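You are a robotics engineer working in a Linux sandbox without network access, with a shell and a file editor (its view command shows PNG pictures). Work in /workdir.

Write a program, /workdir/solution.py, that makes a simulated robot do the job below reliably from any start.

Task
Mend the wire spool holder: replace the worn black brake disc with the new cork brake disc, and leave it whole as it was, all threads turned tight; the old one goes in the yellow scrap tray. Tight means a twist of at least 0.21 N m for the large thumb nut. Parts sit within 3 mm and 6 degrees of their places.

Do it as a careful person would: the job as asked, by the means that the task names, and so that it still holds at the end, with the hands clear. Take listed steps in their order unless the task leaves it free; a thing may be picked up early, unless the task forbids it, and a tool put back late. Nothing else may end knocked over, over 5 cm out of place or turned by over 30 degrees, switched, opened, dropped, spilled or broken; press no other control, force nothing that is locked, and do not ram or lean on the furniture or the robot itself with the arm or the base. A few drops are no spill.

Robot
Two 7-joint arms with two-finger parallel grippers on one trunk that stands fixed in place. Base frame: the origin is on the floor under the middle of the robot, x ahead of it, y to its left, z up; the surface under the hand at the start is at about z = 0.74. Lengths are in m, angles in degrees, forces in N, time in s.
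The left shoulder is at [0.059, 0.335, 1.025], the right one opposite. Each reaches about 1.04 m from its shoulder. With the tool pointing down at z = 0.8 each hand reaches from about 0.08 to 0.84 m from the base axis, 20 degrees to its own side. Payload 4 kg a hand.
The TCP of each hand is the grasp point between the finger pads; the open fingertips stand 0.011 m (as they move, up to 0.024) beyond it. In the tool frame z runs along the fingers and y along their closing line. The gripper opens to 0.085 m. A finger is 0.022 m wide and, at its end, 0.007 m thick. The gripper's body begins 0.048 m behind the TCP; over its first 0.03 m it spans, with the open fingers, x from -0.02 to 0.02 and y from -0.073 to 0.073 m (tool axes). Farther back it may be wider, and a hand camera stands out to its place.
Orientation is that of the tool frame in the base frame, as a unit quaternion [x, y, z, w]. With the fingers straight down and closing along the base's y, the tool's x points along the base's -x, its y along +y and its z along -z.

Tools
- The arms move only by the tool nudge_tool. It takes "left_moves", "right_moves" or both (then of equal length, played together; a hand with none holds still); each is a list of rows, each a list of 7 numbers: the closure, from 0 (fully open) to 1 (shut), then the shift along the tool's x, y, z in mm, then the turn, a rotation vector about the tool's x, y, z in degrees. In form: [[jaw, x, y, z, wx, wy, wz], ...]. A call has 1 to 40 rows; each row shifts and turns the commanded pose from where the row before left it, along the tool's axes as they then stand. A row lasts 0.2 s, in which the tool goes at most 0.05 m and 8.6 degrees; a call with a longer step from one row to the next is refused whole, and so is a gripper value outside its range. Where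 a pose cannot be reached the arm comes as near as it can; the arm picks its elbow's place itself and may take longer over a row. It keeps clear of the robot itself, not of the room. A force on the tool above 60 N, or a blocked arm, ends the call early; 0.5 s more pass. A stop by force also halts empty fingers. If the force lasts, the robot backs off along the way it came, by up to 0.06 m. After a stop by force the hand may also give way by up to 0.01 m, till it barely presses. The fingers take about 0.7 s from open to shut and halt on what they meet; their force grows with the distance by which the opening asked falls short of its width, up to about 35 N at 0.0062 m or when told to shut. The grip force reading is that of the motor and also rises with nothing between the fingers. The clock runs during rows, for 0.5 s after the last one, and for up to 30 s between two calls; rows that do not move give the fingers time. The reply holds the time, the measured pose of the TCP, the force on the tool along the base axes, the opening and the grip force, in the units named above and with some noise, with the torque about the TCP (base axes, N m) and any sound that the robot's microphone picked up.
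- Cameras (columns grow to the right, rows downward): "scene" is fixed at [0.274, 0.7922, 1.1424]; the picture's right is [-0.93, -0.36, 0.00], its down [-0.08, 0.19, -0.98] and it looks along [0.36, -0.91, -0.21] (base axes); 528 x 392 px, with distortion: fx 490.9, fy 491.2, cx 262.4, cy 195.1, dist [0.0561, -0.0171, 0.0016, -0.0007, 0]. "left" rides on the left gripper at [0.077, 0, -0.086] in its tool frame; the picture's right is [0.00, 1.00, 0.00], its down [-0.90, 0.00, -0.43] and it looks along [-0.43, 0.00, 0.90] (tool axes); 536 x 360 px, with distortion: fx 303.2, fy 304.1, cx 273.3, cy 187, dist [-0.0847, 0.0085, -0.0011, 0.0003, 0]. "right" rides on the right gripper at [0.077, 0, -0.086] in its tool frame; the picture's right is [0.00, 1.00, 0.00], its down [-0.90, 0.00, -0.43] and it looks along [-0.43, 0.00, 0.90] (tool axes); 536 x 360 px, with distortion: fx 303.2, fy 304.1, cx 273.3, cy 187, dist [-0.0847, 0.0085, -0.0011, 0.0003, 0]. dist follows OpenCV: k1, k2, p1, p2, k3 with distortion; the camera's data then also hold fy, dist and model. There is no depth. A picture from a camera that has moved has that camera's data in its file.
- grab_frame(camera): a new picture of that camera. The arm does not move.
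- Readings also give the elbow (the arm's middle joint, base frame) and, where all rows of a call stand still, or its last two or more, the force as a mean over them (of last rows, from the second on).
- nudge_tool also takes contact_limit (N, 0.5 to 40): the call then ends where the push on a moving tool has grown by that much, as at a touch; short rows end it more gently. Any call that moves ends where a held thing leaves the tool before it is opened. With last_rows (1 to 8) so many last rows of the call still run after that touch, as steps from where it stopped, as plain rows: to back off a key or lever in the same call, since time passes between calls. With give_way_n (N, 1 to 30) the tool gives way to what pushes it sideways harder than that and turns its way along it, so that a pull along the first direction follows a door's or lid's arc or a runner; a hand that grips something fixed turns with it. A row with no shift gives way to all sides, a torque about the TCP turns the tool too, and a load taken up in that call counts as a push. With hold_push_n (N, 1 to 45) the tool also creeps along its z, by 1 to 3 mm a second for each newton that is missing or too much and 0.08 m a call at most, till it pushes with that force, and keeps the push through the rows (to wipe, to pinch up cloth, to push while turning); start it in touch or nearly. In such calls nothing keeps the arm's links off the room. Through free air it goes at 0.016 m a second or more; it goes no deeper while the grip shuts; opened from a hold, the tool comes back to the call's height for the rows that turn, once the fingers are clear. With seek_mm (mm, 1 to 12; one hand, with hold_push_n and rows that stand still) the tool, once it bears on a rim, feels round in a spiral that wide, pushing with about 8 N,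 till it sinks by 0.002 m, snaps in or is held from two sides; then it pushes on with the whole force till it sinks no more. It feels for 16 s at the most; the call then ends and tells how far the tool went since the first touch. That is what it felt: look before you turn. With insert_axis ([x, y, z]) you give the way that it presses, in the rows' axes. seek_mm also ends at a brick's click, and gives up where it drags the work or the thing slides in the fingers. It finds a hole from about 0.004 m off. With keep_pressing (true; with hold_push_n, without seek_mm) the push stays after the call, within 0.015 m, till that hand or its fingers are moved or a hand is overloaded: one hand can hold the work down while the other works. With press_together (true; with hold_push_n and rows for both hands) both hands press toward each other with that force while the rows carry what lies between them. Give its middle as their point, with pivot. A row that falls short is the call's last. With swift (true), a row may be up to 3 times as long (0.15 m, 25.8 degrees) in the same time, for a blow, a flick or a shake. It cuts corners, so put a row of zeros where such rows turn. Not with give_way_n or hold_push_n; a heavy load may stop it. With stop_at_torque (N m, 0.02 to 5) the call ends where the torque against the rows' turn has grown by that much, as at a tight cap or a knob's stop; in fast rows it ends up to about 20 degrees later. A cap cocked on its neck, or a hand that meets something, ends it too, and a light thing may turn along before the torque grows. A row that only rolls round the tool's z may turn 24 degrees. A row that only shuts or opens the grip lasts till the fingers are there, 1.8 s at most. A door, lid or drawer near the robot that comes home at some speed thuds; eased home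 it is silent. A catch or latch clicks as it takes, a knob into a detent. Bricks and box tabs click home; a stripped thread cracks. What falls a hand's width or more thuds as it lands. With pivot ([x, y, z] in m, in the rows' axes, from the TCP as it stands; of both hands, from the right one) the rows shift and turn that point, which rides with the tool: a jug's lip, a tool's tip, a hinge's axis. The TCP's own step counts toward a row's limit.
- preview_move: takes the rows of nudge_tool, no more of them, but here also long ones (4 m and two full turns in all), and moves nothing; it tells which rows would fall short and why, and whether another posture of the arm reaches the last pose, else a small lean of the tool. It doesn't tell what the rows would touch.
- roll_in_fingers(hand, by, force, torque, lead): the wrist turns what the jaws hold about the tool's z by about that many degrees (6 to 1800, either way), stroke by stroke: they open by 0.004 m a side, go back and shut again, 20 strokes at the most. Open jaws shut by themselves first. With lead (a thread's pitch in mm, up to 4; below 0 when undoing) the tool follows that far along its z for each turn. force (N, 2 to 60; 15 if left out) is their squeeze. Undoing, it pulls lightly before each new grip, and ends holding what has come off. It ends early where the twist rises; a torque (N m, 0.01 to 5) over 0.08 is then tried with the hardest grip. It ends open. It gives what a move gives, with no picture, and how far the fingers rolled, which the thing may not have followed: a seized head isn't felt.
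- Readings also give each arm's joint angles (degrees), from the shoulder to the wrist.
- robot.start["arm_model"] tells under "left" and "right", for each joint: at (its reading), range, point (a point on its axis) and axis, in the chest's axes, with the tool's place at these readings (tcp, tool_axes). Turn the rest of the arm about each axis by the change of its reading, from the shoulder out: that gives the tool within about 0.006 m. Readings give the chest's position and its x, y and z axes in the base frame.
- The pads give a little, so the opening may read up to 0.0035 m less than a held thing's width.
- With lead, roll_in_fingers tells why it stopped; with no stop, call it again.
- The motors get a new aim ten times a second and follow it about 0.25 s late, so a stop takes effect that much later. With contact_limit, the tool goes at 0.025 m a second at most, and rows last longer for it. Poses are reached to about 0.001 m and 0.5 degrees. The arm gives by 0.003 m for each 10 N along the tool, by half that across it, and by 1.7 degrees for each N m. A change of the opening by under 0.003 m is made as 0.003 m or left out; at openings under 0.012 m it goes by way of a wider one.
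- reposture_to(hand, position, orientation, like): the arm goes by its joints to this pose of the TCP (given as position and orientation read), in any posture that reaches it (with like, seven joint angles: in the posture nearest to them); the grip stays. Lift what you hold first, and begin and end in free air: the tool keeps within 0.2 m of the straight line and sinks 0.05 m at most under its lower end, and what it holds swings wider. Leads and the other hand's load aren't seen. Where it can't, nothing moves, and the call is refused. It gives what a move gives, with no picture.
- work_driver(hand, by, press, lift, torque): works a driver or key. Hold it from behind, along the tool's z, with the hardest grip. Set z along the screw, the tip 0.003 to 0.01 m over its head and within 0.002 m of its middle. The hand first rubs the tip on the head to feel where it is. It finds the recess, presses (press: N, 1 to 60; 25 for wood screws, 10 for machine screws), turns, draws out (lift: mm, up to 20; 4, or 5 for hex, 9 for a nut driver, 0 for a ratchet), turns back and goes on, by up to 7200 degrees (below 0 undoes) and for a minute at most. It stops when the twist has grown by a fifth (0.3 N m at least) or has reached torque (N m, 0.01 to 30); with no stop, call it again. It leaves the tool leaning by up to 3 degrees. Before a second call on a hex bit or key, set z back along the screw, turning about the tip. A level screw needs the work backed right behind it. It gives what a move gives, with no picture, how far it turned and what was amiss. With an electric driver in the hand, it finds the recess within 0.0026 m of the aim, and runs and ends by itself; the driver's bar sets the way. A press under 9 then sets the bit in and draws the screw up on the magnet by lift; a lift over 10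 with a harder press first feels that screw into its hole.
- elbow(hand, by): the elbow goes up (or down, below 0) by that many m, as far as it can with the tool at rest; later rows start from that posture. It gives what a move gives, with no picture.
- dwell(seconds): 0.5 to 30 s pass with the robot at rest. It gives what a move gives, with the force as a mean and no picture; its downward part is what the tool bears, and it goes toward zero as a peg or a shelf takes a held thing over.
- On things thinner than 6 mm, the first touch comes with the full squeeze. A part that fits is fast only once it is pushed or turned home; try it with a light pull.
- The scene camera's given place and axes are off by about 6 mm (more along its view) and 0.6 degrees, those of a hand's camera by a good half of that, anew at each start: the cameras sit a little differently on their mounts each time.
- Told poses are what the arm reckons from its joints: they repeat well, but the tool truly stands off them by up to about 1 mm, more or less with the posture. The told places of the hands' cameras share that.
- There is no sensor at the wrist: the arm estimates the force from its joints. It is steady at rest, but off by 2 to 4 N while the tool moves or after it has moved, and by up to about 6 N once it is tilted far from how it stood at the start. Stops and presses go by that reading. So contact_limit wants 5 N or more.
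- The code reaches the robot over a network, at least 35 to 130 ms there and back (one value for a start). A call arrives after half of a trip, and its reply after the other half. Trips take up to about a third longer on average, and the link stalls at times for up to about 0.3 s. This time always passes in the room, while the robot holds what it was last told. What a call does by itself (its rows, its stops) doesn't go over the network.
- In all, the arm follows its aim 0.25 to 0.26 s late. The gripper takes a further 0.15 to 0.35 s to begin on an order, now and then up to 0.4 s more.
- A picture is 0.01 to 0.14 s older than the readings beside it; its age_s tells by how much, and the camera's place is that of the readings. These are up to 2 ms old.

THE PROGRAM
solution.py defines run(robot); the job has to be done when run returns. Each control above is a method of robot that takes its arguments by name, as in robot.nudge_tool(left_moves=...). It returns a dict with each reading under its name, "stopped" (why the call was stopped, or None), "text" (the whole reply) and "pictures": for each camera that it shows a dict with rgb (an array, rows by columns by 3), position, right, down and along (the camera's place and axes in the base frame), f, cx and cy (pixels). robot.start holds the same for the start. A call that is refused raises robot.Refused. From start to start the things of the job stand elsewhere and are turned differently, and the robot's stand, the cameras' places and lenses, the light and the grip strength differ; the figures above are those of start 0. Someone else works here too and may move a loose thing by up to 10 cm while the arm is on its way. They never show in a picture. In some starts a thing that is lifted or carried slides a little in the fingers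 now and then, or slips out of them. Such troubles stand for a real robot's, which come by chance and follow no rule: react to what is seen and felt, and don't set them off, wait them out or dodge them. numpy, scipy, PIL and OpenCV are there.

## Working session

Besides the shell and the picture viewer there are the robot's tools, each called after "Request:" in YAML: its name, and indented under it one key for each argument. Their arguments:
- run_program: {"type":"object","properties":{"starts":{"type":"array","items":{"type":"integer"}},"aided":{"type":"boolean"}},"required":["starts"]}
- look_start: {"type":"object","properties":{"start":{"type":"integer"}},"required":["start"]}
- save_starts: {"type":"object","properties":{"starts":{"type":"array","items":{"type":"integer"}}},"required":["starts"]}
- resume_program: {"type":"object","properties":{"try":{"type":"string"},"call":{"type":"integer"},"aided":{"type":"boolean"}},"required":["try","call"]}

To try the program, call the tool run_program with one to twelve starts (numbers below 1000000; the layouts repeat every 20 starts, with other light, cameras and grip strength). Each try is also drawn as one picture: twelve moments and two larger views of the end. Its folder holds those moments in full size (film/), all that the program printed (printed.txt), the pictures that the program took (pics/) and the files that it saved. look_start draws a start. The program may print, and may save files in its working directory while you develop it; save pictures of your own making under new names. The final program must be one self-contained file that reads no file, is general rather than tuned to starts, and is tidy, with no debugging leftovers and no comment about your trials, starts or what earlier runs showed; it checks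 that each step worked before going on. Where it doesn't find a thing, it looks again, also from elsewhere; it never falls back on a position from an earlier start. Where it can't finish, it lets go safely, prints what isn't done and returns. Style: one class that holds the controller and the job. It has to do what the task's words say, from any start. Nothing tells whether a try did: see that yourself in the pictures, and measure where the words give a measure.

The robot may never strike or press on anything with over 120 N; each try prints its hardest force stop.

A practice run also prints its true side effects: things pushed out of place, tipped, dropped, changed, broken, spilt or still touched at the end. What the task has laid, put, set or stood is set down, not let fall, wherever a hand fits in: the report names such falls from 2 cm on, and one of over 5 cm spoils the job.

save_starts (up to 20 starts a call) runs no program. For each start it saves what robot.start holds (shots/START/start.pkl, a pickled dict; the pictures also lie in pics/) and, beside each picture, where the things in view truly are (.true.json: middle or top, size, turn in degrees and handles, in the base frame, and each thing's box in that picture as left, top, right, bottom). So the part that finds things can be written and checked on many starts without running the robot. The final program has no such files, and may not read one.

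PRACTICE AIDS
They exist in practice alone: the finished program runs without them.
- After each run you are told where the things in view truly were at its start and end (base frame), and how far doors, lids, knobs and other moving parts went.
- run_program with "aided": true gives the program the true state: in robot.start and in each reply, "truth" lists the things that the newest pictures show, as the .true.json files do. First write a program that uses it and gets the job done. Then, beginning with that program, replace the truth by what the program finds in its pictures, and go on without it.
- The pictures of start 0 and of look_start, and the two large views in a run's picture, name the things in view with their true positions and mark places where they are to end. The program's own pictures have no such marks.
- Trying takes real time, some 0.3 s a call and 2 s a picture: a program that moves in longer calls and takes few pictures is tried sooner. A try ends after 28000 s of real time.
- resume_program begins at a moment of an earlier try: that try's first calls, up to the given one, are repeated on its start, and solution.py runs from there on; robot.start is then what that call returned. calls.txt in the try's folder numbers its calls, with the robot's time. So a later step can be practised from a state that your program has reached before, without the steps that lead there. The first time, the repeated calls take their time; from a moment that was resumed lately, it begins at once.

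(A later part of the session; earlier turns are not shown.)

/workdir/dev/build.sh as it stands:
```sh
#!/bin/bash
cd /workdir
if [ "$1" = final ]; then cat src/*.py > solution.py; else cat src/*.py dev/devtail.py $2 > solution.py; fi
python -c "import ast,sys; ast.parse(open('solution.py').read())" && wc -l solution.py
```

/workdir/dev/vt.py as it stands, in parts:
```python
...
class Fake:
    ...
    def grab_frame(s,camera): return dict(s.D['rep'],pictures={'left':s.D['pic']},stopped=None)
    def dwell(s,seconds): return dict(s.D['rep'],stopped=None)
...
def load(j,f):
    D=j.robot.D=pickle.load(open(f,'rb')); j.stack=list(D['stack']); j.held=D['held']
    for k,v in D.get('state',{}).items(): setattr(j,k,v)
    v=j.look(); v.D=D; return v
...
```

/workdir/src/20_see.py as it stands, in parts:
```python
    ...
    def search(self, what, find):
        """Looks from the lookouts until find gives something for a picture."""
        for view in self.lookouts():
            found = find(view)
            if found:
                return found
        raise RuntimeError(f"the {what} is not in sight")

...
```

View /workdir/runs/029_start111/film.png

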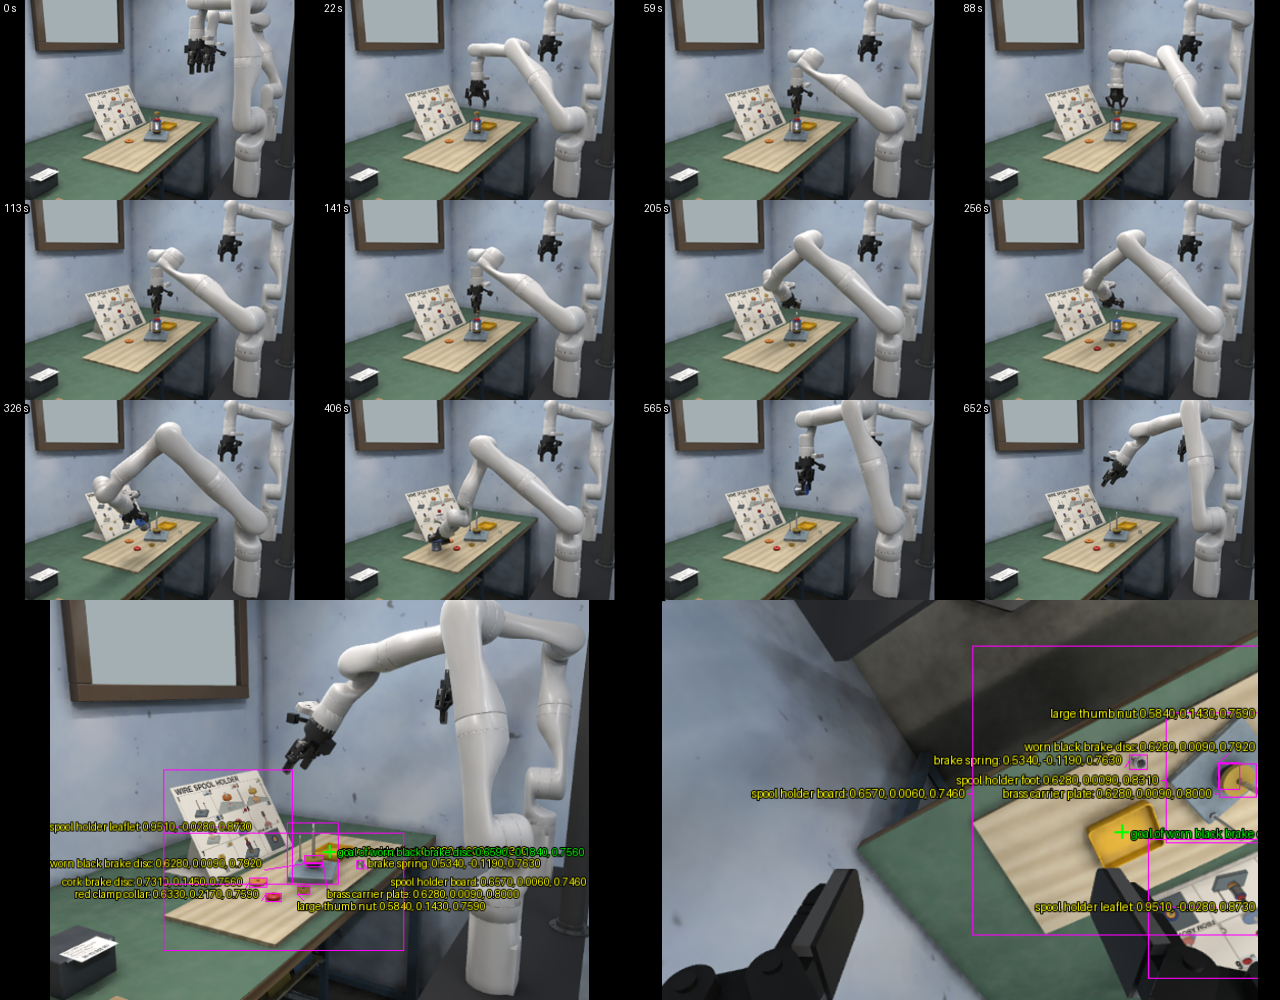

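```bash
cd /workdir; cp solution.py dev/final_v2.py; ls runs/029_start111/pics | head -100 | tr '\n' ' '; sed -n 150,235p runs/029_start111/calls.txt | cut -c1-220
```

```text
000_left.json 000_left.png 000_right.json 000_right.png 000_scene.json 000_scene.png 007_left.json 007_left.png 011_left.json 011_left.png 017_left.json 017_left.png 021_left.json 021_left.png 026_left.json 026_left.png 030_left.json 030_left.png 034_left.json 034_left.png 105_left.json 105_left.png 113_left.json 113_left.png 119_left.json 119_left.png 126_left.json 126_left.png 137_left.json 137_left.png 142_left.json 142_left.png 148_left.json 148_left.png 153_left.json 153_left.png 164_left.json 164_left.png 170_left.json 170_left.png 175_left.json 175_left.png 181_left.json 181_left.png 189_left.json 189_left.png 193_left.json 193_left.png 196_left.json 196_left.png 199_left.json 199_left.png 207_left.json 207_left.png 211_left.json 211_left.png 214_left.json 214_left.png 218_left.json 218_left.png 223_left.json 223_left.png 226_left.json 226_left.png 229_left.json 229_left.png 237_left.json 237_left.png 243_left.json 243_left.png 246_left.json 246_left.png 249_left.json 249_left.png 257_left.json 257_left.png 261_left.json 261_left.png 264_left.json 264_left.png 267_left.json 267_left.png 275_left.json 275_left.png 279_left.json 279_left.png 283_left.json 283_left.png 286_left.json 286_left.png 293_left.json 293_left.png 298_left.json 298_left.png 301_left.json 301_left.png 304_left.json 304_left.png 311_left.json 311_left.png 150 258.7 s nudge_tool
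151 263.8 s nudge_tool
152 264.8 s nudge_tool
153 266.4 s nudge_tool
154 271.9 s nudge_tool
155 272.9 s dwell
156 272.9 s grab_frame
157 275.9 s nudge_tool
158 277.3 s nudge_tool
159 278.4 s dwell
160 278.4 s grab_frame
161 280.1 s nudge_tool
162 281.2 s dwell
163 281.2 s grab_frame
164 282.5 s nudge_tool
165 283.5 s dwell
166 283.6 s grab_frame
167 289.6 s nudge_tool
168 290.4 s nudge_tool
169 293.9 s nudge_tool
170 295.3 s nudge_tool
171 296.0 s nudge_tool
172 297.1 s dwell
173 297.1 s grab_frame
174 297.9 s nudge_tool
175 298.6 s nudge_tool
176 299.7 s dwell
177 299.7 s grab_frame
178 301.5 s nudge_tool
179 302.5 s dwell
180 302.6 s grab_frame
181 305.1 s nudge_tool
182 306.1 s dwell
183 306.2 s grab_frame
184 309.5 s nudge_tool
185 312.5 s nudge_tool
186 313.9 s elbow
187 315.0 s dwell
188 315.0 s grab_frame
189 316.8 s nudge_tool
190 317.9 s dwell
191 317.9 s grab_frame
192 319.1 s nudge_tool
193 320.1 s dwell
194 320.1 s grab_frame
195 326.3 s nudge_tool
196 327.0 s nudge_tool
197 330.6 s nudge_tool
198 331.9 s nudge_tool
199 332.6 s nudge_tool
200 333.7 s dwell
201 333.7 s grab_frame
202 337.2 s nudge_tool
203 341.3 s nudge_tool
204 343.3 s elbow
205 344.4 s dwell
206 344.4 s grab_frame
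207 346.4 s nudge_tool
208 347.4 s dwell
209 347.5 s grab_frame
210 349.0 s nudge_tool
211 350.0 s dwell
212 350.1 s grab_frame
213 356.4 s nudge_tool
214 357.1 s nudge_tool
215 361.3 s nudge_tool
216 362.6 s nudge_tool
217 363.4 s nudge_tool
218 364.4 s dwell
219 364.4 s grab_frame
220 368.6 s nudge_tool
221 372.1 s nudge_tool
222 373.2 s dwell
223 373.2 s grab_frame
224 375.3 s nudge_tool
225 376.3 s dwell
226 376.4 s grab_frame
227 377.7 s nudge_tool
228 378.7 s dwell
229 378.8 s grab_frame
230 385.1 s nudge_tool
231 385.8 s nudge_tool
232 389.3 s nudge_tool
233 390.7 s nudge_tool
234 391.4 s nudge_tool
235 392.5 s dwell
```

```bash
cd /workdir; cat dev/mos.py; P=runs/029_start111/pics; python dev/mos.py /tmp/a.png 3 1 $P/175_left.png $P/181_left.png $P/189_left.png $P/193_left.png $P/196_left.png $P/199_left.png $P/211_left.png $P/214_left.png $P/218_left.png; for n in 175 181 189 193 196 199 211 214 218; do python -c "
import json;d=json.load(open('$P/${n}_left.json'));print($n,d['position'],d['along'])"; done; sed -n 125,156p runs/029_start111/calls.txt | tr '\n' ';'
```

```text
import sys
from PIL import Image
out=sys.argv[1]; cols=int(sys.argv[2]); sc=float(sys.argv[3]); fs=sys.argv[4:]
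ims=[Image.open(f).convert('RGB') for f in fs]
w=int(max(i.width for i in ims)*sc); h=int(max(i.height for i in ims)*sc)
W=Image.new('RGB',(w*cols,h*((len(ims)+cols-1)//cols)))
for k,i in enumerate(ims): W.paste(i.resize((int(i.width*sc),int(i.height*sc)),Image.LANCZOS),(w*(k%cols),h*(k//cols)))
W.save(out)
175 [0.6298, 0.255, 0.9356] [-0.0008, -0.4976, -0.8675]
181 [0.6294, 0.0446, 1.0618] [-0.001, -0.4975, -0.8675]
189 [0.6306, 0.044, 1.065] [-0.0054, -0.4951, -0.8688]
193 [0.5575, 0.3241, 0.9437] [-0.0001, -0.4951, -0.8688]
196 [0.5584, 0.3246, 0.93] [-0.0003, -0.4949, -0.869]
199 [0.5585, 0.3245, 0.93] [-0.0004, -0.4949, -0.8689]
211 [0.4034, 0.1802, 1.1758] [0.4291, -0.0008, -0.9033]
214 [0.2838, 0.0503, 1.1754] [0.4289, -0.0002, -0.9033]
218 [0.4224, -0.0956, 1.1613] [0.498, 0.2912, -0.8168]
125 226.5 s nudge_tool;126 230.1 s nudge_tool;127 231.0 s nudge_tool;128 232.0 s nudge_tool;129 232.9 s nudge_tool;130 233.8 s nudge_tool;131 235.5 s nudge_tool;132 238.8 s nudge_tool;133 239.9 s dwell;134 239.9 s grab_frame;135 241.3 s nudge_tool;136 243.0 s nudge_tool;137 244.5 s nudge_tool;138 245.6 s dwell;139 245.6 s grab_frame;140 248.8 s nudge_tool;141 250.0 s nudge_tool;142 250.9 s nudge_tool;143 251.9 s dwell;144 252.0 s grab_frame;145 253.8 s nudge_tool;146 255.7 s nudge_tool;147 256.5 s nudge_tool;148 257.5 s dwell;149 257.5 s grab_frame;150 258.7 s nudge_tool;151 263.8 s nudge_tool;152 264.8 s nudge_tool;153 266.4 s nudge_tool;154 271.9 s nudge_tool;155 272.9 s dwell;156 272.9 s grab_frame;
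```

View /tmp/a.png

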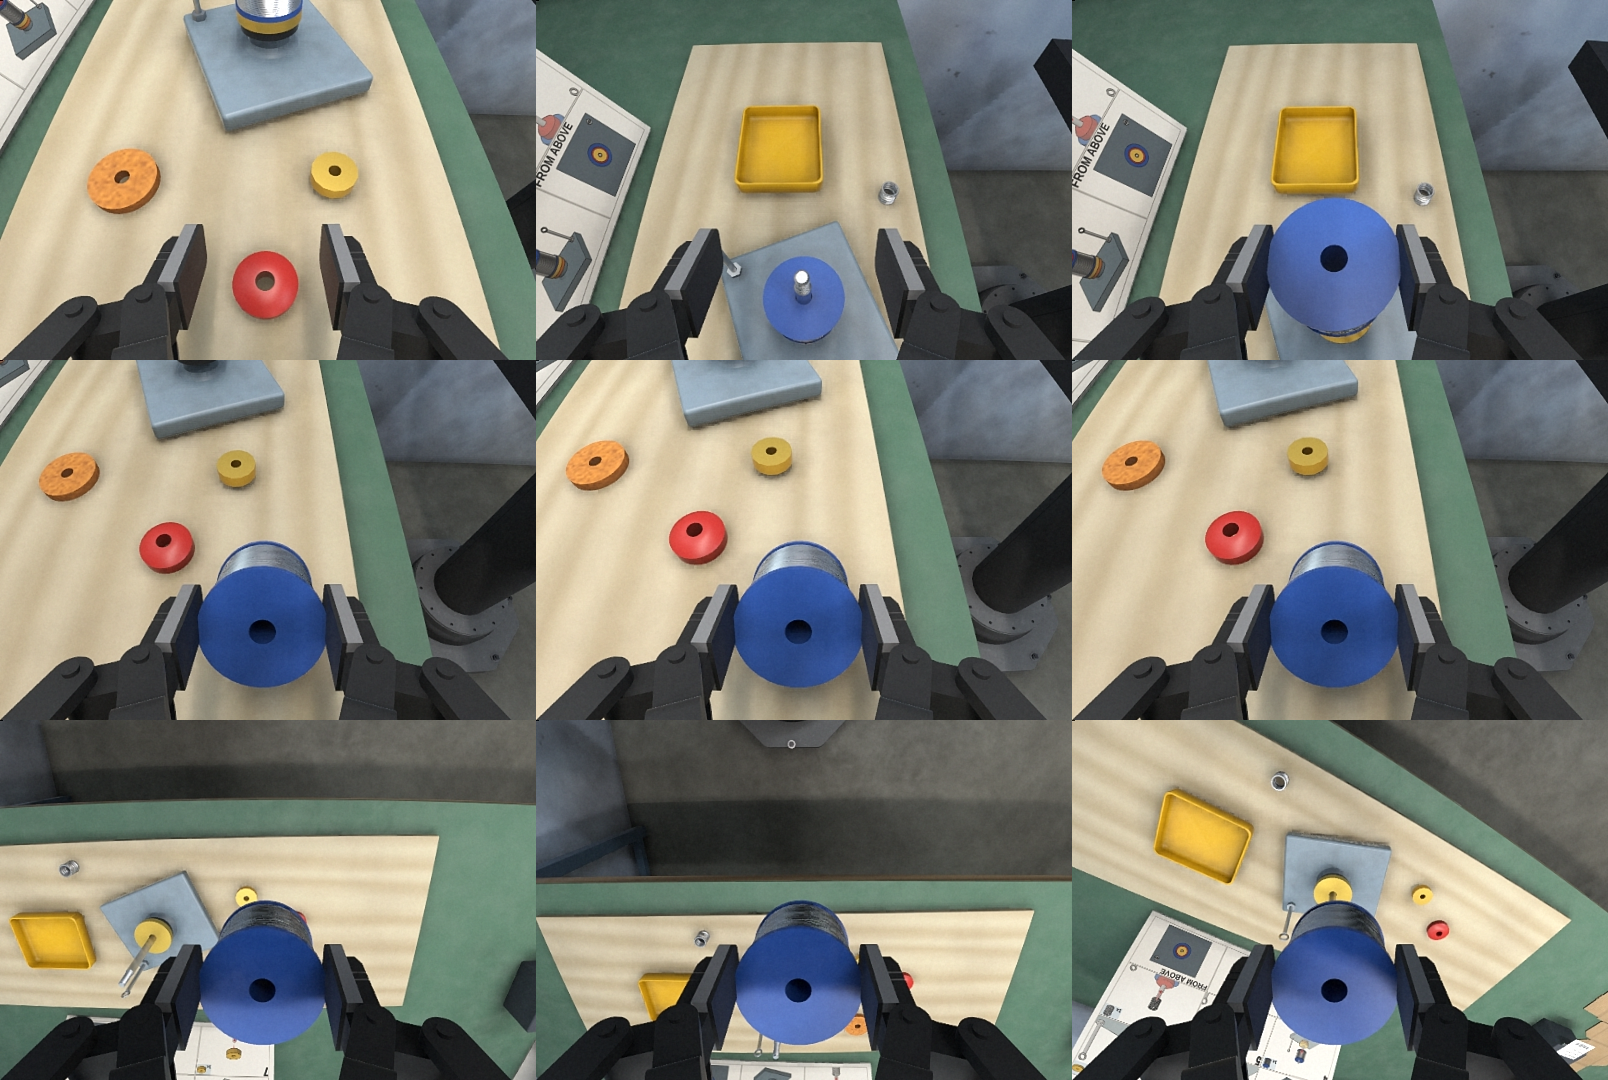

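```bash
cd /workdir; printf '\nMOST_SETBACKS = 0\n' > dev/short.py; dev/build.sh dev dev/short.py
```

```text
1547 solution.py
```

Request:
run_program:
  starts: [111]
  aided: true

```text
start 111: the program ran to its end; ended at 758 s after 445 calls; force stops 0; side effects: none; picture: runs/030_start111/film.png
truly, at the start (base frame, m): spool holder foot middle [0.627, 0.009, 0.831], turned -69.0 degrees; cork brake disc middle [0.731, 0.145, 0.756], turned 92.0 degrees; brass carrier plate middle [0.627, 0.009, 0.8], turned -69.0 degrees; small blue spool middle [0.627, 0.009, 0.831], turned -69.0 degrees; red clamp collar middle [0.627, 0.009, 0.864], turned -69.0 degrees; brake spring middle [0.627, 0.009, 0.882], turned -69.0 degrees; large thumb nut middle [0.627, 0.009, 0.9], turned -69.0 degrees; worn black brake disc middle [0.627, 0.009, 0.792], turned -69.0 degrees; scrap tray top [0.659, -0.184, 0.756], turned -89.0 degrees
truly, at the end (base frame, m): spool holder foot middle [0.628, 0.009, 0.831], turned -69.0 degrees; cork brake disc middle [0.627, 0.009, 0.792], turned 73.0 degrees; brass carrier plate middle [0.628, 0.009, 0.8], turned -72.0 degrees; small blue spool middle [0.628, 0.008, 0.831], turned -70.0 degrees; red clamp collar middle [0.628, 0.008, 0.864], turned -70.0 degrees; brake spring middle [0.628, 0.008, 0.882], turned -67.0 degrees; large thumb nut middle [0.628, 0.009, 0.9], turned -14.0 degrees; worn black brake disc middle [0.659, -0.183, 0.76], turned -73.0 degrees; scrap tray top [0.659, -0.184, 0.756], turned -89.0 degrees; spool holder board middle [0.657, 0.006, 0.746], turned -89.0 degrees
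The cork disc is fitted, the nut is tight and the worn disc lies in the tray.
clock 757.6 looks 63 calls 445
```

```bash
cd /workdir; cat > solution.py <<'EOF'
import pickle
def run(robot):
    r = robot.grab_frame(camera='left')
    print({k: r[k] for k in ('clock','left_position','left_orientation','left_force','left_gripper_width','left_gripper_force','left_joint angles')})
    for t in r['truth']:
        if 'spool' in t['name'] and 'holder' not in t['name']: print(t)
    pickle.dump(r, open('probe.pkl','wb'))
EOF
grep -n "spool" runs/030_start111/log.txt | head -8 | cut -c1-200; awk '/> take_off/{n++} n==3' runs/030_start111/log.txt | head -42 | cut -c1-210
```

```text
204:  248.9 #145    < find_on_spindle spool <at=[0.6281 0.0096 0.8316] axis=[0. 0. 1.] support=0.9826> ERR [0.1 0.6 0.6] tilt 0 cpu 0.1
229:  282.2 #165     < find_part spool <at=[0.5581 0.2892 0.778 ] axis=[0. 0. 1.] support=0.9118> ERR [1.1 0.2 0. ] tilt 0 cpu 0.2
392:  441.8 #275   > put_on spool
393:  441.8 #275    > pick spool
394:  441.8 #275     > take spool -90 55
400:  447.5 #280      < find_part spool <at=[0.5583 0.2893 0.778 ] axis=[0. 0. 1.] support=0.9242> ERR [1.3 0.3 0. ] tilt 0 cpu 0.1
402:  448.8 #282      < find_part spool <at=[0.5583 0.2893 0.778 ] axis=[0. 0. 1.] support=0.9167> ERR [1.3 0.3 0. ] tilt 0 cpu 0.1
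410:  458.4 #290      < find_part spool <at=[0.5582 0.2892 0.778 ] axis=[0. 0. 1.] support=0.871> ERR [1.2 0.2 0. ] tilt 0 cpu 0.1
  243.5 #140   > take_off
  243.5 #140    > look_at_holder 55
  243.5 #140     < heading_for -90  cpu 0.0
  243.5 #140     > travel [0.6283 0.0171 0.95  ] -90 55
  245.2 #141      . nudge_tool 4 [0.6288, 0.2281, 0.9436] F [0.2, -3.7, -3.8] w 0.0664 J [-14, 50, 2, 73, -54, 83, 125] 
  247.1 #142      . nudge_tool 7 [0.6295, 0.0171, 0.9443] F [0.6, -2.3, -4.2] w 0.0664 J [4, 49, -3, 77, -61, 65, 116] 
  247.9 #143      . nudge_tool 1 [0.6291, 0.0171, 0.9503] F [0.2, -3.8, -3.4] w 0.0664 J [4, 48, -3, 76, -61, 65, 116] 
  248.9 #145     LOOK 19 h -90 t 55
  248.9 #145     < fit_holder <at=[0.6281 0.0095 0.    ] yaw=-69.21 support=0.764>  cpu 0.2
  248.9 #145     < spindle_tip [0.6282 0.0094 0.    ]  cpu 0.0
  248.9 #145    < look_at_holder view ERR [   0.2    0.4 -831. ] tilt 0 cpu 0.5
  248.9 #145    < find_on_spindle spool <at=[0.6281 0.0096 0.8316] axis=[0. 0. 1.] support=0.9826> ERR [0.1 0.6 0.6] tilt 0 cpu 0.1
  250.1 #146    . nudge_tool 1 [0.6289, 0.0177, 0.9502] F [1.0, -3.2, -2.6] w 0.0664 J [4, 48, -3, 77, -61, 65, 116] 
  255.2 #147    . nudge_tool 23 contact_limit=7.0 [0.6294, 0.0166, 0.8386] F [-0.4, -3.2, -3.5] w 0.0664 J [3, 58, -5, 79, -65, 59, 128] 
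  256.2 #148    . nudge_tool 2 [0.6278, 0.0173, 0.8364] F [0.5, -2.9, -3.0] w 0.0664 J [3, 59, -5, 79, -65, 59, 128] 
  257.1 #149    . nudge_tool 2 [0.6278, 0.0172, 0.8365] F [0.5, -2.9, -3.1] w 0.0664 J [3, 59, -5, 79, -65, 59, 128] 
  258.1 #150    . nudge_tool 2 [0.6292, 0.0167, 0.8365] F [0.7, -3.5, -4.2] w 0.0664 J [3, 59, -5, 79, -65, 59, 128] 
  259.0 #151    . nudge_tool 2 [0.6282, 0.0168, 0.8366] F [-0.2, -2.8, -3.4] w 0.0664 J [3, 59, -5, 79, -65, 59, 128] 
  260.6 #152    . nudge_tool 1 [0.628, 0.0168, 0.8365] F [-0.1, -3.0, -3.6] w 0.0532 J [3, 59, -5, 79, -65, 59, 128] 
  260.6 #152    > lift_off
  266.0 #153     . nudge_tool 24 contact_limit=12.0 [0.6282, 0.0173, 0.9532] F [-0.3, -3.8, -8.0] w 0.0532 J [4, 48, -3, 77, -60, 66, 116] 
  267.2 #155     LOOK 20 h -90 t 55
  267.2 #155     < check_hold [ 0.0002 -0.0001  0.    ] ERR [ 0.8  0.6 -0.1] tilt 0 cpu 0.1
  267.2 #155   > park 55
  267.2 #155    < free_spot (<at=[0.558 0.29  0.778] axis=[0. 0. 1.]>,-90)  cpu 0.1
  267.2 #155    > set_down [0.558 0.29  0.778] 0.752 -90 55
  267.2 #155     > travel [0.5575 0.2975 0.8337] -90 55
  268.6 #156      . nudge_tool 1 [0.6283, 0.0171, 0.9533] F [-0.4, -3.9, -7.9] w 0.0532 J [4, 48, -3, 76, -60, 66, 116] 
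  271.6 #157      . nudge_tool 9 [0.5566, 0.2977, 0.952] F [1.3, -4.0, -8.6] w 0.0532 J [-22, 45, 3, 84, -50, 86, 135] 
  273.7 #158      . nudge_tool 4 [0.5575, 0.2967, 0.8346] F [-0.3, -3.0, -7.5] w 0.0532 J [-22, 56, 3, 86, -52, 77, 145] 
  274.8 #160     LOOK 21 h -90 t 55
  274.8 #160     < check_hold [-0.0002 -0.0002  0.    ] ERR [ 0.8  0.1 -0.1] tilt 0 cpu 0.2
  278.1 #161     . nudge_tool 13 contact_limit=7.0 [0.5578, 0.2964, 0.7836] F [-0.9, -3.9, -6.3] w 0.0532 J [-23, 62, 2, 85, -53, 74, 149] stopped in row 13 (left hand): the force on the tool changed by as much
  279.3 #162     . nudge_tool 1 [0.5578, 0.2963, 0.7837] F [-0.6, -4.1, -3.0] w 0.0657 J [-23, 62, 2, 85, -53, 74, 149] 
  281.2 #163     . nudge_tool 3 [0.5576, 0.2974, 0.8695] F [-0.5, -3.2, -2.4] w 0.0657 J [-23, 53, 1, 86, -51, 79, 142] 
  282.2 #165     LOOK 22 h -90 t 55
  282.2 #165     < find_part spool <at=[0.5581 0.2892 0.778 ] axis=[0. 0. 1.] support=0.9118> ERR [1.1 0.2 0. ] tilt 0 cpu 0.2
```

Request:
resume_program:
  try: "029_start111"
  call: 160
  aided: true

```text
start 111: the program crashed; ended at 278 s after 1 calls; force stops 0; side effects: small spool is still touched; picture: runs/031_start111/film.png
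truly, at the start (base frame, m): spool holder foot middle [0.627, 0.009, 0.831], turned -69.0 degrees; cork brake disc middle [0.731, 0.145, 0.756], turned 92.0 degrees; brass carrier plate middle [0.627, 0.009, 0.8], turned -69.0 degrees; small blue spool middle [0.627, 0.009, 0.831], turned -69.0 degrees; red clamp collar middle [0.627, 0.009, 0.864], turned -69.0 degrees; brake spring middle [0.627, 0.009, 0.882], turned -69.0 degrees; large thumb nut middle [0.627, 0.009, 0.9], turned -69.0 degrees; worn black brake disc middle [0.627, 0.009, 0.792], turned -69.0 degrees; scrap tray top [0.659, -0.184, 0.756], turned -89.0 degrees
truly, at the end (base frame, m): spool holder foot middle [0.628, 0.009, 0.831], turned -69.0 degrees; cork brake disc middle [0.731, 0.145, 0.756], turned 92.0 degrees; brass carrier plate middle [0.627, 0.009, 0.8], turned -74.0 degrees; small blue spool middle [0.557, 0.276, 0.802], turned -69.0 degrees; red clamp collar middle [0.629, 0.217, 0.759], turned -70.0 degrees; brake spring middle [0.534, -0.119, 0.763], turned -68.0 degrees; large thumb nut middle [0.583, 0.144, 0.759], turned 173.0 degrees; worn black brake disc middle [0.627, 0.009, 0.792], turned -74.0 degrees; scrap tray top [0.659, -0.184, 0.756], turned -89.0 degrees; spool holder board middle [0.657, 0.006, 0.746], turned -89.0 degrees; address label middle [0.719, 0.705, 0.816], turned -90.0 degrees
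Traceback (most recent call last):
  File "solution.py", line 4, in run
    print({k: r[k] for k in ('clock','left_position','left_orientation','left_force','left_gripper_width','left_gripper_force','left_joint angles')})
              ~^^^
KeyError: 'clock'
```

```bash
cd /workdir; cat > solution.py <<'EOF'
import pickle
def run(robot):
    r = robot.dwell(seconds=0.5)
    r.update(robot.grab_frame(camera='left'))
    print({k: r[k] for k in ('clock','left_position','left_orientation','left_force','left_gripper_width','left_gripper_force','left_joint angles')})
    for t in r['truth']:
        if 'spool' in t['name'] and 'holder' not in t['name']: print(t)
    pickle.dump(r, open('probe.pkl','wb'))
EOF
grep -h "check_hold" runs/0[12]*/log.txt | grep -v "tilt [0-3] " | cut -c1-140 | head -50; grep -c check_hold runs/0[12]*/log.txt | awk -F: '{s+=$2} END{print s}'
```

```text
  353.4 #193     < check_hold [ 0.0004 -0.0001  0.    ] ERR [0.2 0.4 0.3] tilt 13 cpu 0.0
  402.6 #216     < check_hold [0.0001 0.0004 0.    ] ERR [0.4 1.8 0.6] tilt 13 cpu 0.0
  342.0 #196     < check_hold [-0.0003  0.0002  0.    ] ERR [0.1 1.9 0.1] tilt 13 cpu 0.0
  353.7 #208     < check_hold [-0.0002  0.0001  0.    ] ERR [0.9 1.1 0.2] tilt 27 cpu 0.0
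  340.5 #204     < check_hold [-0.0002 -0.0003  0.    ] ERR [-0.4  0.3 -0.3] tilt 13 cpu 0.0
  349.7 #193     < check_hold [ 0.0001 -0.0001  0.    ] ERR [-0.6 -1.1 -0.3] tilt 13 cpu 0.0
  360.7 #207     < check_hold [-0.0004 -0.0002  0.    ] ERR [ 0.6  0.3 -0.3] tilt 27 cpu 0.0
  340.4 #196     < check_hold [-0.0003 -0.0004  0.    ] ERR [ 0.7 -0.1  0.4] tilt 13 cpu 0.0
  329.8 #197     < check_hold [-0.0001  0.0004  0.    ] ERR [-0.1  0.3 -0.1] tilt 13 cpu 0.0
  321.1 #186     < check_hold [ 0.0001 -0.0002  0.    ] ERR [1.5 2.  0.8] tilt 13 cpu 0.0
  338.9 #202     < check_hold [0.0005 0.0002 0.    ] ERR [1.  0.2 1. ] tilt 20 cpu 0.0
  348.4 #200     < check_hold [ 0.0002 -0.0003  0.    ] ERR [-1.  -0.4 -0.1] tilt 13 cpu 0.1
  340.5 #198     < check_hold [-0.0003  0.      0.    ] ERR [-1.3  0.6  0.1] tilt 13 cpu 0.1
  347.6 #193     < check_hold [-0.0004 -0.0004  0.    ] ERR [-0.2  0.7  0.8] tilt 20 cpu 0.1
  338.3 #199     < check_hold None ERR [0.1 2.3 0.6] tilt 27 cpu 0.1
  336.7 #192     < check_hold [-0.0001 -0.0001  0.    ] ERR [0.3 0.6 0.1] tilt 13 cpu 0.1
  369.7 #197     < check_hold [0.0001 0.     0.    ] ERR [ 0.3 -0.2 -0.7] tilt 20 cpu 0.1
  336.9 #188     < check_hold [ 0.0004 -0.      0.    ] ERR [-0.9  1.4 -0. ] tilt 13 cpu 0.1
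  331.7 #196     < check_hold [-0.      0.0003  0.    ] ERR [1.  1.3 0.1] tilt 20 cpu 0.0
  489.9 #296     < check_hold [-0.0003  0.0006  0.    ] ERR [-0.4  1.   0.4] tilt 167 cpu 0.1
  645.5 #411        < check_hold [-0.0007  0.0001  0.    ] ERR [-0.8  1.   0.4] tilt 180 cpu 0.1
  672.9 #436     < check_hold [-0.001  -0.0003  0.    ] ERR [-1.1  0.7  0.2] tilt 180 cpu 0.1
  849.3 #548        < check_hold [-0.0018  0.0019  0.    ] ERR [0.  0.3 1.6] tilt 180 cpu 0.2
  884.4 #572     < check_hold [-0.0009 -0.0006  0.    ] ERR [-0.5  0.8 -0.2] tilt 180 cpu 0.1
 1247.3 #825     < check_hold [ 0.0002 -0.0006  0.    ] ERR [1.1 1.1 1.2] tilt 90 cpu 0.1
 1251.6 #830     < check_hold [-0.0003  0.0029  0.    ] ERR [1.1 2.8 1.4] tilt 90 cpu 0.1
 1271.0 #834     < check_hold [-0.0002 -0.0005  0.    ] ERR [1.3 3.4 1.3] tilt 90 cpu 0.1
 1283.8 #838     < check_hold [-0.0004 -0.0047 -0.006 ] ERR [ 1.1 -1.6 -5. ] tilt 91 cpu 0.1
 1303.3 #842     < check_hold [0.0003 0.0014 0.0022] ERR [ 0.9 -0.1 -2.7] tilt 91 cpu 0.1
 1331.2 #856      < check_hold [0.0002 0.0005 0.    ] ERR [ 1.3  0.2 -2.9] tilt 90 cpu 0.1
 1384.7 #909     < check_hold [0.0001 0.0002 0.    ] ERR [1.5 3.1 1.7] tilt 90 cpu 0.1
 1391.8 #917     < check_hold [-0.0002 -0.0008 -0.0029] ERR [ 1.2  3.1 -1.6] tilt 90 cpu 0.1
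 1411.3 #921     < check_hold [ 0.     -0.0029  0.0039] ERR [ 1.1 -0.1  2.6] tilt 90 cpu 0.1
 1430.8 #925     < check_hold [ 0.     -0.0002  0.    ] ERR [ 0.4 -0.2  2.5] tilt 90 cpu 0.1
 1446.6 #929     < check_hold [0.0003 0.0007 0.    ] ERR [ 0.9 -0.3  2.3] tilt 91 cpu 0.1
 1475.9 #942      < check_hold [0.0005 0.0001 0.    ] ERR [1.4 1.2 2. ] tilt 90 cpu 0.1
 1509.1 #972     < check_hold [-0.0004  0.0005  0.    ] ERR [-0.2  2.1  1.4] tilt 90 cpu 0.1
 1516.2 #980     < check_hold [0.0002 0.0003 0.    ] ERR [-0.4  2.5  1.2] tilt 90 cpu 0.1
 1535.7 #984     < check_hold [-0.0001  0.0012  0.    ] ERR [-0.1  4.   1.1] tilt 90 cpu 0.1
 1555.1 #988     < check_hold [-0.0001 -0.0004  0.    ] ERR [-0.6  3.6  1.4] tilt 90 cpu 0.1
 1574.5 #992     < check_hold [-0.0009  0.0038 -0.0038] ERR [-1.   7.3 -2.6] tilt 90 cpu 0.1
 1594.4 #996     < check_hold [-0.0003 -0.      0.    ] ERR [-1.7  7.5 -2.5] tilt 90 cpu 0.1
 1612.3 #1008     < check_hold [-0.0032 -0.0059  0.003 ] ERR [-0.   0.9  0.8] tilt 90 cpu 0.1
 1661.4 #1058    < check_hold [-0.0015 -0.0024 -0.0051] ERR [-0.8 -2.3 -3.7] tilt 90 cpu 0.1
 1664.9 #1062    < check_hold [-0.     -0.0001  0.    ] ERR [-1.3 -1.8 -3.4] tilt 90 cpu 0.1
 1684.4 #1066    < check_hold [-0.      0.0001  0.    ] ERR [-0.8 -2.  -3.7] tilt 90 cpu 0.1
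 1703.6 #1070    < check_hold [-0.0002 -0.0001  0.    ] ERR [-1.  -1.8 -3.3] tilt 90 cpu 0.1
 1723.0 #1074    < check_hold [0.     0.0005 0.    ] ERR [-0.6 -1.7 -3.4] tilt 90 cpu 0.1
 1764.3 #1088     < check_hold [-0.001   0.0012  0.    ] ERR [ 0.2 -0.3 -4.1] tilt 90 cpu 0.1
 1836.5 #1127    < check_hold [-0.002   0.0059 -0.0048] ERR [-2.1  7.5 -3.4] tilt 90 cpu 0.1
484
```

Request:
resume_program:
  try: "029_start111"
  call: 160
  aided: true

```text
start 111: the program ran to its end; ended at 280 s after 2 calls; force stops 0; side effects: small spool is still touched; picture: runs/032_start111/film.png
truly, at the start (base frame, m): spool holder foot middle [0.627, 0.009, 0.831], turned -69.0 degrees; cork brake disc middle [0.731, 0.145, 0.756], turned 92.0 degrees; brass carrier plate middle [0.627, 0.009, 0.8], turned -69.0 degrees; small blue spool middle [0.627, 0.009, 0.831], turned -69.0 degrees; red clamp collar middle [0.627, 0.009, 0.864], turned -69.0 degrees; brake spring middle [0.627, 0.009, 0.882], turned -69.0 degrees; large thumb nut middle [0.627, 0.009, 0.9], turned -69.0 degrees; worn black brake disc middle [0.627, 0.009, 0.792], turned -69.0 degrees; scrap tray top [0.659, -0.184, 0.756], turned -89.0 degrees
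truly, at the end (base frame, m): spool holder foot middle [0.628, 0.009, 0.831], turned -69.0 degrees; cork brake disc middle [0.731, 0.145, 0.756], turned 92.0 degrees; brass carrier plate middle [0.627, 0.009, 0.8], turned -74.0 degrees; small blue spool middle [0.557, 0.276, 0.802], turned -69.0 degrees; red clamp collar middle [0.629, 0.217, 0.759], turned -70.0 degrees; brake spring middle [0.534, -0.119, 0.763], turned -68.0 degrees; large thumb nut middle [0.583, 0.144, 0.759], turned 173.0 degrees; worn black brake disc middle [0.627, 0.009, 0.792], turned -74.0 degrees; scrap tray top [0.659, -0.184, 0.756], turned -89.0 degrees; spool holder board middle [0.657, 0.006, 0.746], turned -89.0 degrees; address label middle [0.719, 0.705, 0.816], turned -90.0 degrees
{'clock': 279.5, 'left_position': [0.5568, 0.2975, 0.8323], 'left_orientation': [0.627, -0.626, 0.328, 0.328], 'left_force': [-0.4, -4.5, -7.5], 'left_gripper_width': 0.052, 'left_gripper_force': 30.4, 'left_joint angles': [-29.1, 57.0, -8.7, 85.5, -44.9, 71.6, 140.8]}
{'name': 'small blue spool', 'centre': [0.557, 0.276, 0.802], 'size': [0.054, 0.054, 0.052], 'yaw': -69.0, 'tilt': 43, 'foot_top_z': [0.761, 0.844]}
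```

```bash
cd /workdir; grep -H "Setback\|Not done" runs/0{0,1}*/printed.txt runs/02[0-4]*/printed.txt | sort | uniq -c | cut -c1-170; echo; grep -H "< check_hold" runs/01[0-9]*/log.txt runs/02[0-4]*/log.txt | python -c "
import sys,re,numpy as np
for l in sys.stdin:
    m=re.search(r'check_hold (None|\[.*?\]) ERR \[(.*?)\] tilt (\d+)',l)
    if not m: continue
    e=np.array(m[2].split(),float)
    s=0 if m[1]=='None' else np.linalg.norm(np.array(m[1][1:-1].split(),float))
    if m[1]=='None' or s>0.002 or np.abs(e).max()>3: print(l.strip()[:170])
" | grep -v "start21\|start31" | head -40
```

```text
      1 runs/013_start21/printed.txt:Not done: the plate is not back on the spindle; the spool is not back on the spindle; the collar is not back on the spindle; the spri
     12 runs/013_start21/printed.txt:Setback: reposture_to was refused: it found no way there; nothing moved.
      1 runs/013_start21/printed.txt:Setback: the arm did not get where it was sent.
      1 runs/013_start34/printed.txt:Setback: the spool slipped out of the fingers.
      1 runs/018_start20/printed.txt:Not done: the nut has not been tightened.
     12 runs/018_start20/printed.txt:Setback: the nut is not tight.
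      1 runs/018_start20/printed.txt:Setback: the plate is not where it was set down.
      2 runs/018_start27/printed.txt:Setback: the plate is no longer where it was.
      1 runs/018_start30/printed.txt:Not done: the plate is not back on the spindle; the spool is not back on the spindle; the collar is not back on the spindle; the spri
     12 runs/018_start30/printed.txt:Setback: the plate is no longer where it was.
      1 runs/018_start30/printed.txt:Setback: the plate is not where it was set down.
      1 runs/018_start33/printed.txt:Setback: the nut slipped out of the fingers.
      1 runs/018_start35/printed.txt:Setback: the spool slipped out of the fingers.
      1 runs/023_start103/printed.txt:Setback: something is in the hand's way.
      1 runs/023_start103/printed.txt:Setback: the plate has slid in the fingers.
      1 runs/023_start104/printed.txt:Setback: the nut is no longer where it was.
      1 runs/024_start103/printed.txt:Setback: something is in the hand's way.
      1 runs/024_start52/printed.txt:Setback: something is in the hand's way.

runs/013_start34/log.txt:  166.3 #66      < check_hold [-0.0002  0.0008 -0.0027] ERR [ 0.8 -0.5 -0.5] tilt 1 cpu 0.0
runs/018_start20/log.txt:  145.3 #65      < check_hold [ 0.0006  0.0001 -0.0027] ERR [ 1.8 -0.1 -0.6] tilt 0 cpu 0.0
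runs/018_start27/log.txt:  645.0 #415     < check_hold [ 0.0012 -0.0025  0.    ] ERR [-0.2 -1.4  0.3] tilt 1 cpu 0.0
runs/018_start33/log.txt:  146.1 #65      < check_hold [-0.0002 -0.0004 -0.002 ] ERR [-0.2  0.3 -0.7] tilt 1 cpu 0.0
runs/018_start33/log.txt:  462.5 #295     < check_hold [-0.0001 -0.0002 -0.002 ] ERR [-0.3  1.4 -0. ] tilt 2 cpu 0.1
runs/018_start33/log.txt:  573.4 #381     < check_hold [ 0.0011  0.0003 -0.0032] ERR [ 0.1  0.2 -0.4] tilt 1 cpu 0.0
runs/018_start35/log.txt:  145.2 #64      < check_hold [ 0.0003  0.0008 -0.0032] ERR [ 1.3  1.2 -0.1] tilt 0 cpu 0.1
runs/018_start39/log.txt:  146.7 #69      < check_hold [-0.0001 -0.0002 -0.0021] ERR [0.6 0.1 0.1] tilt 0 cpu 0.1
runs/024_start103/log.txt:  171.4 #74       < check_hold [-0.0005  0.0004 -0.002 ] ERR [-0.9 -0.3 -0.4] tilt 0 cpu 0.1
runs/024_start40/log.txt:  153.7 #67      < check_hold [-0.0009 -0.0002 -0.0021] ERR [-0.8 -0.1 -0.1] tilt 1 cpu 0.1
runs/024_start46/log.txt:  338.3 #199     < check_hold None ERR [0.1 2.3 0.6] tilt 27 cpu 0.1
runs/024_start49/log.txt:  454.0 #275     < check_hold [ 0.0002  0.     -0.0023] ERR [ 0.6  0.5 -0.1] tilt 1 cpu 0.1
runs/024_start52/log.txt:  185.4 #79       < check_hold [-0.0003 -0.     -0.0023] ERR [-0.5 -0.3 -0.5] tilt 1 cpu 0.1
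runs/024_start57/log.txt:  149.5 #65      < check_hold [-0.0002 -0.0007 -0.0022] ERR [-1.   0.5 -1.3] tilt 1 cpu 0.1
runs/024_start58/log.txt:  147.8 #68      < check_hold [ 0.0004  0.     -0.0025] ERR [ 1.1 -0.7 -0.3] tilt 0 cpu 0.1
runs/024_start58/log.txt:  291.9 #167     < check_hold [ 0.     -0.0008 -0.003 ] ERR [ 0.7  1.2 -1.1] tilt 1 cpu 0.1
runs/024_start58/log.txt:  444.5 #283     < check_hold [ 0.0011  0.0015 -0.0043] ERR [1.4 1.  1.4] tilt 2 cpu 0.1
runs/024_start58/log.txt:  509.5 #335     < check_hold [0.0002 0.0024 0.0075] ERR [-0.1  3.6  7.2] tilt 0 cpu 0.0
runs/024_start58/log.txt:  517.0 #343     < check_hold None ERR [-0.8  3.6  7.4] tilt 2 cpu 0.0
runs/024_start58/log.txt:  522.8 #347     < check_hold [ 0.0002 -0.001  -0.0063] ERR [-0.6  3.   1.4] tilt 1 cpu 0.0
```

```bash
cd /workdir; for r in 013_start34 018_start35 018_start33; do echo == $r; grep -n -B9 -A3 -m1 "slipped" runs/$r/log.txt | cut -c1-230; grep "fit_any\|< examine\|find_fallen" runs/$r/log.txt | head -5 | cut -c1-200; cat runs/$r/printed.txt | tail -2; done; echo; sed -n '/#33[0-9] /,/#350 /p' runs/024_start58/log.txt | head -40 | cut -c1-200
```

```text
== 013_start34
183-  248.3 #125    < look_at_holder view ERR [   0.7    1.6 -831. ] tilt 0 cpu 0.4
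184-  248.3 #125    < find_on_spindle spool <at=[0.5826 0.1626 0.8312] axis=[0. 0. 1.] support=0.955> ERR [0.6 1.6 0.2] tilt 0 cpu 0.1
185-  249.6 #126    . nudge_tool 1 [0.5822, 0.1701, 0.9482] F [1.5, 1.6, 3.7] w 0.0655 J [-44, 86, -101, 85, 46, 65, 53] 
186-  254.8 #127    . nudge_tool 23 contact_limit=7.0 [0.5826, 0.1708, 0.8358] F [0.3, 1.6, 5.2] w 0.0655 J [-45, 96, -94, 87, 52, 60, 59] 
187-  255.8 #128    . nudge_tool 2 [0.5825, 0.1709, 0.8361] F [0.3, 1.7, 4.8] w 0.0655 J [-45, 96, -94, 87, 52, 60, 59] 
188-  256.8 #129    . nudge_tool 2 [0.5828, 0.1704, 0.8365] F [0.0, 1.8, 3.5] w 0.0655 J [-44, 96, -94, 87, 52, 60, 59] 
189-  258.4 #130    . nudge_tool 1 [0.5827, 0.1704, 0.8365] F [0.3, 1.7, 3.7] w 0.0539 J [-44, 96, -94, 87, 52, 60, 59] 
190-  258.4 #130    > lift_off
191-  261.3 #131     . nudge_tool 24 contact_limit=12.0 [0.5826, 0.1693, 0.8963] F [0.1, 2.5, 2.5] w 0.0435 J [-44, 91, -98, 87, 48, 62, 55] stopped in row 13 (left hand): the held thing left the tool; the commanded pose is now th
192:  261.3 #131    ! lift_off the spool slipped out of the fingers
193-  261.3 #131   ! take_off the spool slipped out of the fingers
194-  261.3 #131   > recover
195-  262.8 #132    . nudge_tool 1 [0.5828, 0.1694, 0.8964] F [0.1, 2.8, 2.4] w 0.0444 J [-44, 91, -98, 87, 48, 62, 55] 
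  275.2 #138   > find_fallen spool
The cork disc is fitted, the nut is tight and the worn disc lies in the tray.
clock 795.4 looks 69 calls 447
== 018_start35
381-  419.0 #261      . nudge_tool 2 [0.5826, 0.322, 0.7831] F [-1.0, -0.3, -1.9] w 0.0662 J [-36, 67, -20, 76, -33, 68, 134] 
382-  420.1 #263      LOOK 44 h -90 t 55
383-  420.1 #263      < find_part spool <at=[0.583  0.3142 0.778 ] axis=[0. 0. 1.] support=0.8548> ERR [1.  2.2 0. ] tilt 0 cpu 0.1
384-  422.0 #264      . nudge_tool 1 [0.5828, 0.322, 0.7832] F [-0.5, 0.4, -2.0] w 0.0536 J [-35, 67, -20, 76, -33, 68, 134] 
385-  422.0 #264     < take True  cpu 0.4
386-  422.0 #264    < heading_for -90  cpu 0.0
387-  422.0 #264    > lower_onto_spindle -90 0.805
388-  422.0 #264     > travel [0.6397 0.0812 0.9612] -90 55
389-  423.9 #265      . nudge_tool 5 [0.5834, 0.3214, 0.9208] F [-3.1, 0.0, -3.9] w 0.0 J [-36, 54, -21, 75, -34, 78, 125] stopped in row 5 (left hand): the held thing left the tool; the commanded pose is now the measured one
390:  423.9 #265     ! travel the spool slipped out of the fingers
391-  423.9 #265    ! lower_onto_spindle the spool slipped out of the fingers
392-  423.9 #265   ! put_on the spool slipped out of the fingers
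393-  423.9 #265   > recover
  435.5 #274   > find_fallen spool
  447.1 #282      < fit_any_way_up spool <at=[0.5894 0.3161 0.778 ] axis=[0. 0. 1.] support=0.9239>  cpu 0.1
  449.0 #285      < fit_any_way_up spool <at=[0.5891 0.3165 0.778 ] axis=[0. 0. 1.] support=0.8936>  cpu 0.1
The cork disc is fitted, the nut is tight and the worn disc lies in the tray.
clock 750.7 looks 70 calls 458
== 018_start33
88-  146.1 #65      LOOK 8 h 110 t 0
89-  146.1 #65      < check_hold [-0.0002 -0.0004 -0.002 ] ERR [-0.2  0.3 -0.7] tilt 1 cpu 0.0
90-  150.0 #66     . nudge_tool 10 [0.6565, 0.0979, 0.9468] F [0.6, -0.9, -1.1] w 0.0312 J [6, 58, -51, 44, 41, 90, 51] 
91-  150.0 #66    > park 0
92-  150.0 #66     < free_spot (<at=[0.534 0.05  0.759] axis=[0. 0. 1.]>,-90)  cpu 0.1
93-  150.0 #66     > set_down [0.534 0.05  0.759] 0.752 -90 0
94-  150.0 #66      > travel [0.5336 0.0497 0.8292] -90 0
95-  150.9 #67       . nudge_tool 1 [0.6566, 0.0981, 0.9515] F [0.0, -1.2, -0.4] w 0.0312 J [6, 58, -51, 43, 41, 91, 51] 
96-  152.2 #68       . nudge_tool 4 [0.5473, 0.0557, 0.9519] F [-0.3, -0.1, 0.4] w 0.0 J [5, 48, -52, 69, 37, 80, 36] stopped in row 4 (left hand): the held thing left the tool; the commanded pose is now the measured one
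97:  152.2 #68      ! travel the nut slipped out of the fingers
98-  152.2 #68     ! set_down the nut slipped out of the fingers
99-  152.2 #68    ! park the nut slipped out of the fingers
100-  152.2 #68    > recover
  164.3 #77    > find_fallen nut
  176.4 #85       < fit_any_way_up nut <at=[0.5753 0.088  0.759 ] axis=[0. 0. 1.] support=0.8523>  cpu 0.1
  178.5 #88       < fit_any_way_up nut <at=[0.5749 0.0879 0.759 ] axis=[0. 0. 1.] support=1>  cpu 0.1
The cork disc is fitted, the nut is tight and the worn disc lies in the tray.
clock 737.3 looks 67 calls 440

  504.4 #330      . nudge_tool 1 [0.4637, 0.2292, 0.777] F [0.1, 2.6, -1.7] w 0.0197 J [-34, 59, -19, 108, -48, 50, 154] 
  504.4 #330     < take True  cpu 0.4
  504.4 #330    < heading_for -90  cpu 0.1
  504.4 #330    > lower_onto_spindle -90 0.871
  504.4 #330     > travel [0.5388 0.1038 0.955 ] -90 55
  506.1 #331      . nudge_tool 5 [0.4639, 0.2291, 0.9471] F [-0.1, 2.2, -2.4] w 0.0197 J [-34, 36, -20, 107, -45, 66, 136] 
  507.8 #332      . nudge_tool 5 [0.5392, 0.1031, 0.9465] F [-1.4, 3.5, -0.9] w 0.0197 J [-18, 42, -24, 97, -50, 56, 124] 
  508.5 #333      . nudge_tool 1 [0.5392, 0.1036, 0.9547] F [-0.2, 2.3, -3.1] w 0.0197 J [-18, 41, -24, 97, -50, 57, 123] 
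  509.5 #335     LOOK 55 h -90 t 55
  509.5 #335     < check_hold [0.0002 0.0024 0.0075] ERR [-0.1  3.6  7.2] tilt 0 cpu 0.0
  510.4 #336     . nudge_tool 1 [0.5383, 0.1009, 0.933] F [-0.5, 1.4, -0.8] w 0.0197 J [-18, 43, -23, 98, -51, 55, 126] 
  511.3 #337     . nudge_tool 2 [0.5391, 0.1013, 0.9318] F [-1.2, 2.4, -0.4] w 0.0197 J [-18, 43, -23, 98, -51, 55, 126] 
  512.3 #338     . nudge_tool 2 [0.5391, 0.1016, 0.9328] F [-1.4, 1.9, -0.6] w 0.0197 J [-18, 43, -23, 98, -51, 55, 126] 
  513.2 #339     . nudge_tool 2 [0.538, 0.1013, 0.9328] F [-0.7, 1.8, -1.3] w 0.0197 J [-18, 43, -23, 98, -51, 55, 126] 
  514.2 #340     . nudge_tool 2 [0.5382, 0.1013, 0.9328] F [-1.3, 1.9, -1.4] w 0.0197 J [-18, 43, -23, 98, -51, 55, 126] 
  516.0 #341     . nudge_tool 11 contact_limit=7.0 [0.5384, 0.1015, 0.9119] F [-0.8, 2.5, -1.0] w 0.019 J [-18, 45, -23, 99, -52, 53, 128] stopped in row 6 (left hand): the force on the tool changed b
  517.0 #343     LOOK 56 h -90 t 55
  517.0 #343     < check_hold None ERR [-0.8  3.6  7.4] tilt 2 cpu 0.0
  520.7 #344     . nudge_tool 5 seek_mm=3.0 [0.5385, 0.1031, 0.8961] F [-1.1, 0.7, -0.1] w 0.019 J [-18, 47, -24, 99, -52, 52, 131] stopped in row 5 (left hand): it sank and bears again, or is held fr
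  521.7 #345     . nudge_tool 4 contact_limit=7.0 [0.5385, 0.103, 0.8961] F [-0.6, 1.8, 0.5] w 0.019 J [-18, 47, -24, 99, -52, 52, 131] stopped in row 3 (left hand): the force on the tool changed by a
  522.8 #347     LOOK 57 h -90 t 56
  522.8 #347     < check_hold [ 0.0002 -0.001  -0.0063] ERR [-0.6  3.   1.4] tilt 1 cpu 0.0
  524.2 #348    . nudge_tool 1 [0.5385, 0.1031, 0.896] F [-0.5, 1.7, -0.2] w 0.0313 J [-18, 48, -24, 99, -52, 52, 131] 
  527.0 #349    . nudge_tool 11 contact_limit=12.0 [0.5387, 0.1037, 0.9493] F [-0.3, 2.7, -0.9] w 0.0313 J [-19, 42, -24, 97, -51, 57, 124] 
  527.0 #349    > look_at_holder 55
  527.0 #349     < heading_for -90  cpu 0.0
  527.0 #349     > travel [0.5383 0.1041 0.95  ] -90 55
  527.8 #350      . nudge_tool 1 [0.5384, 0.1045, 0.9495] F [-0.7, 1.6, -0.3] w 0.0313 J [-18, 41, -24, 97, -50, 57, 124] 
```

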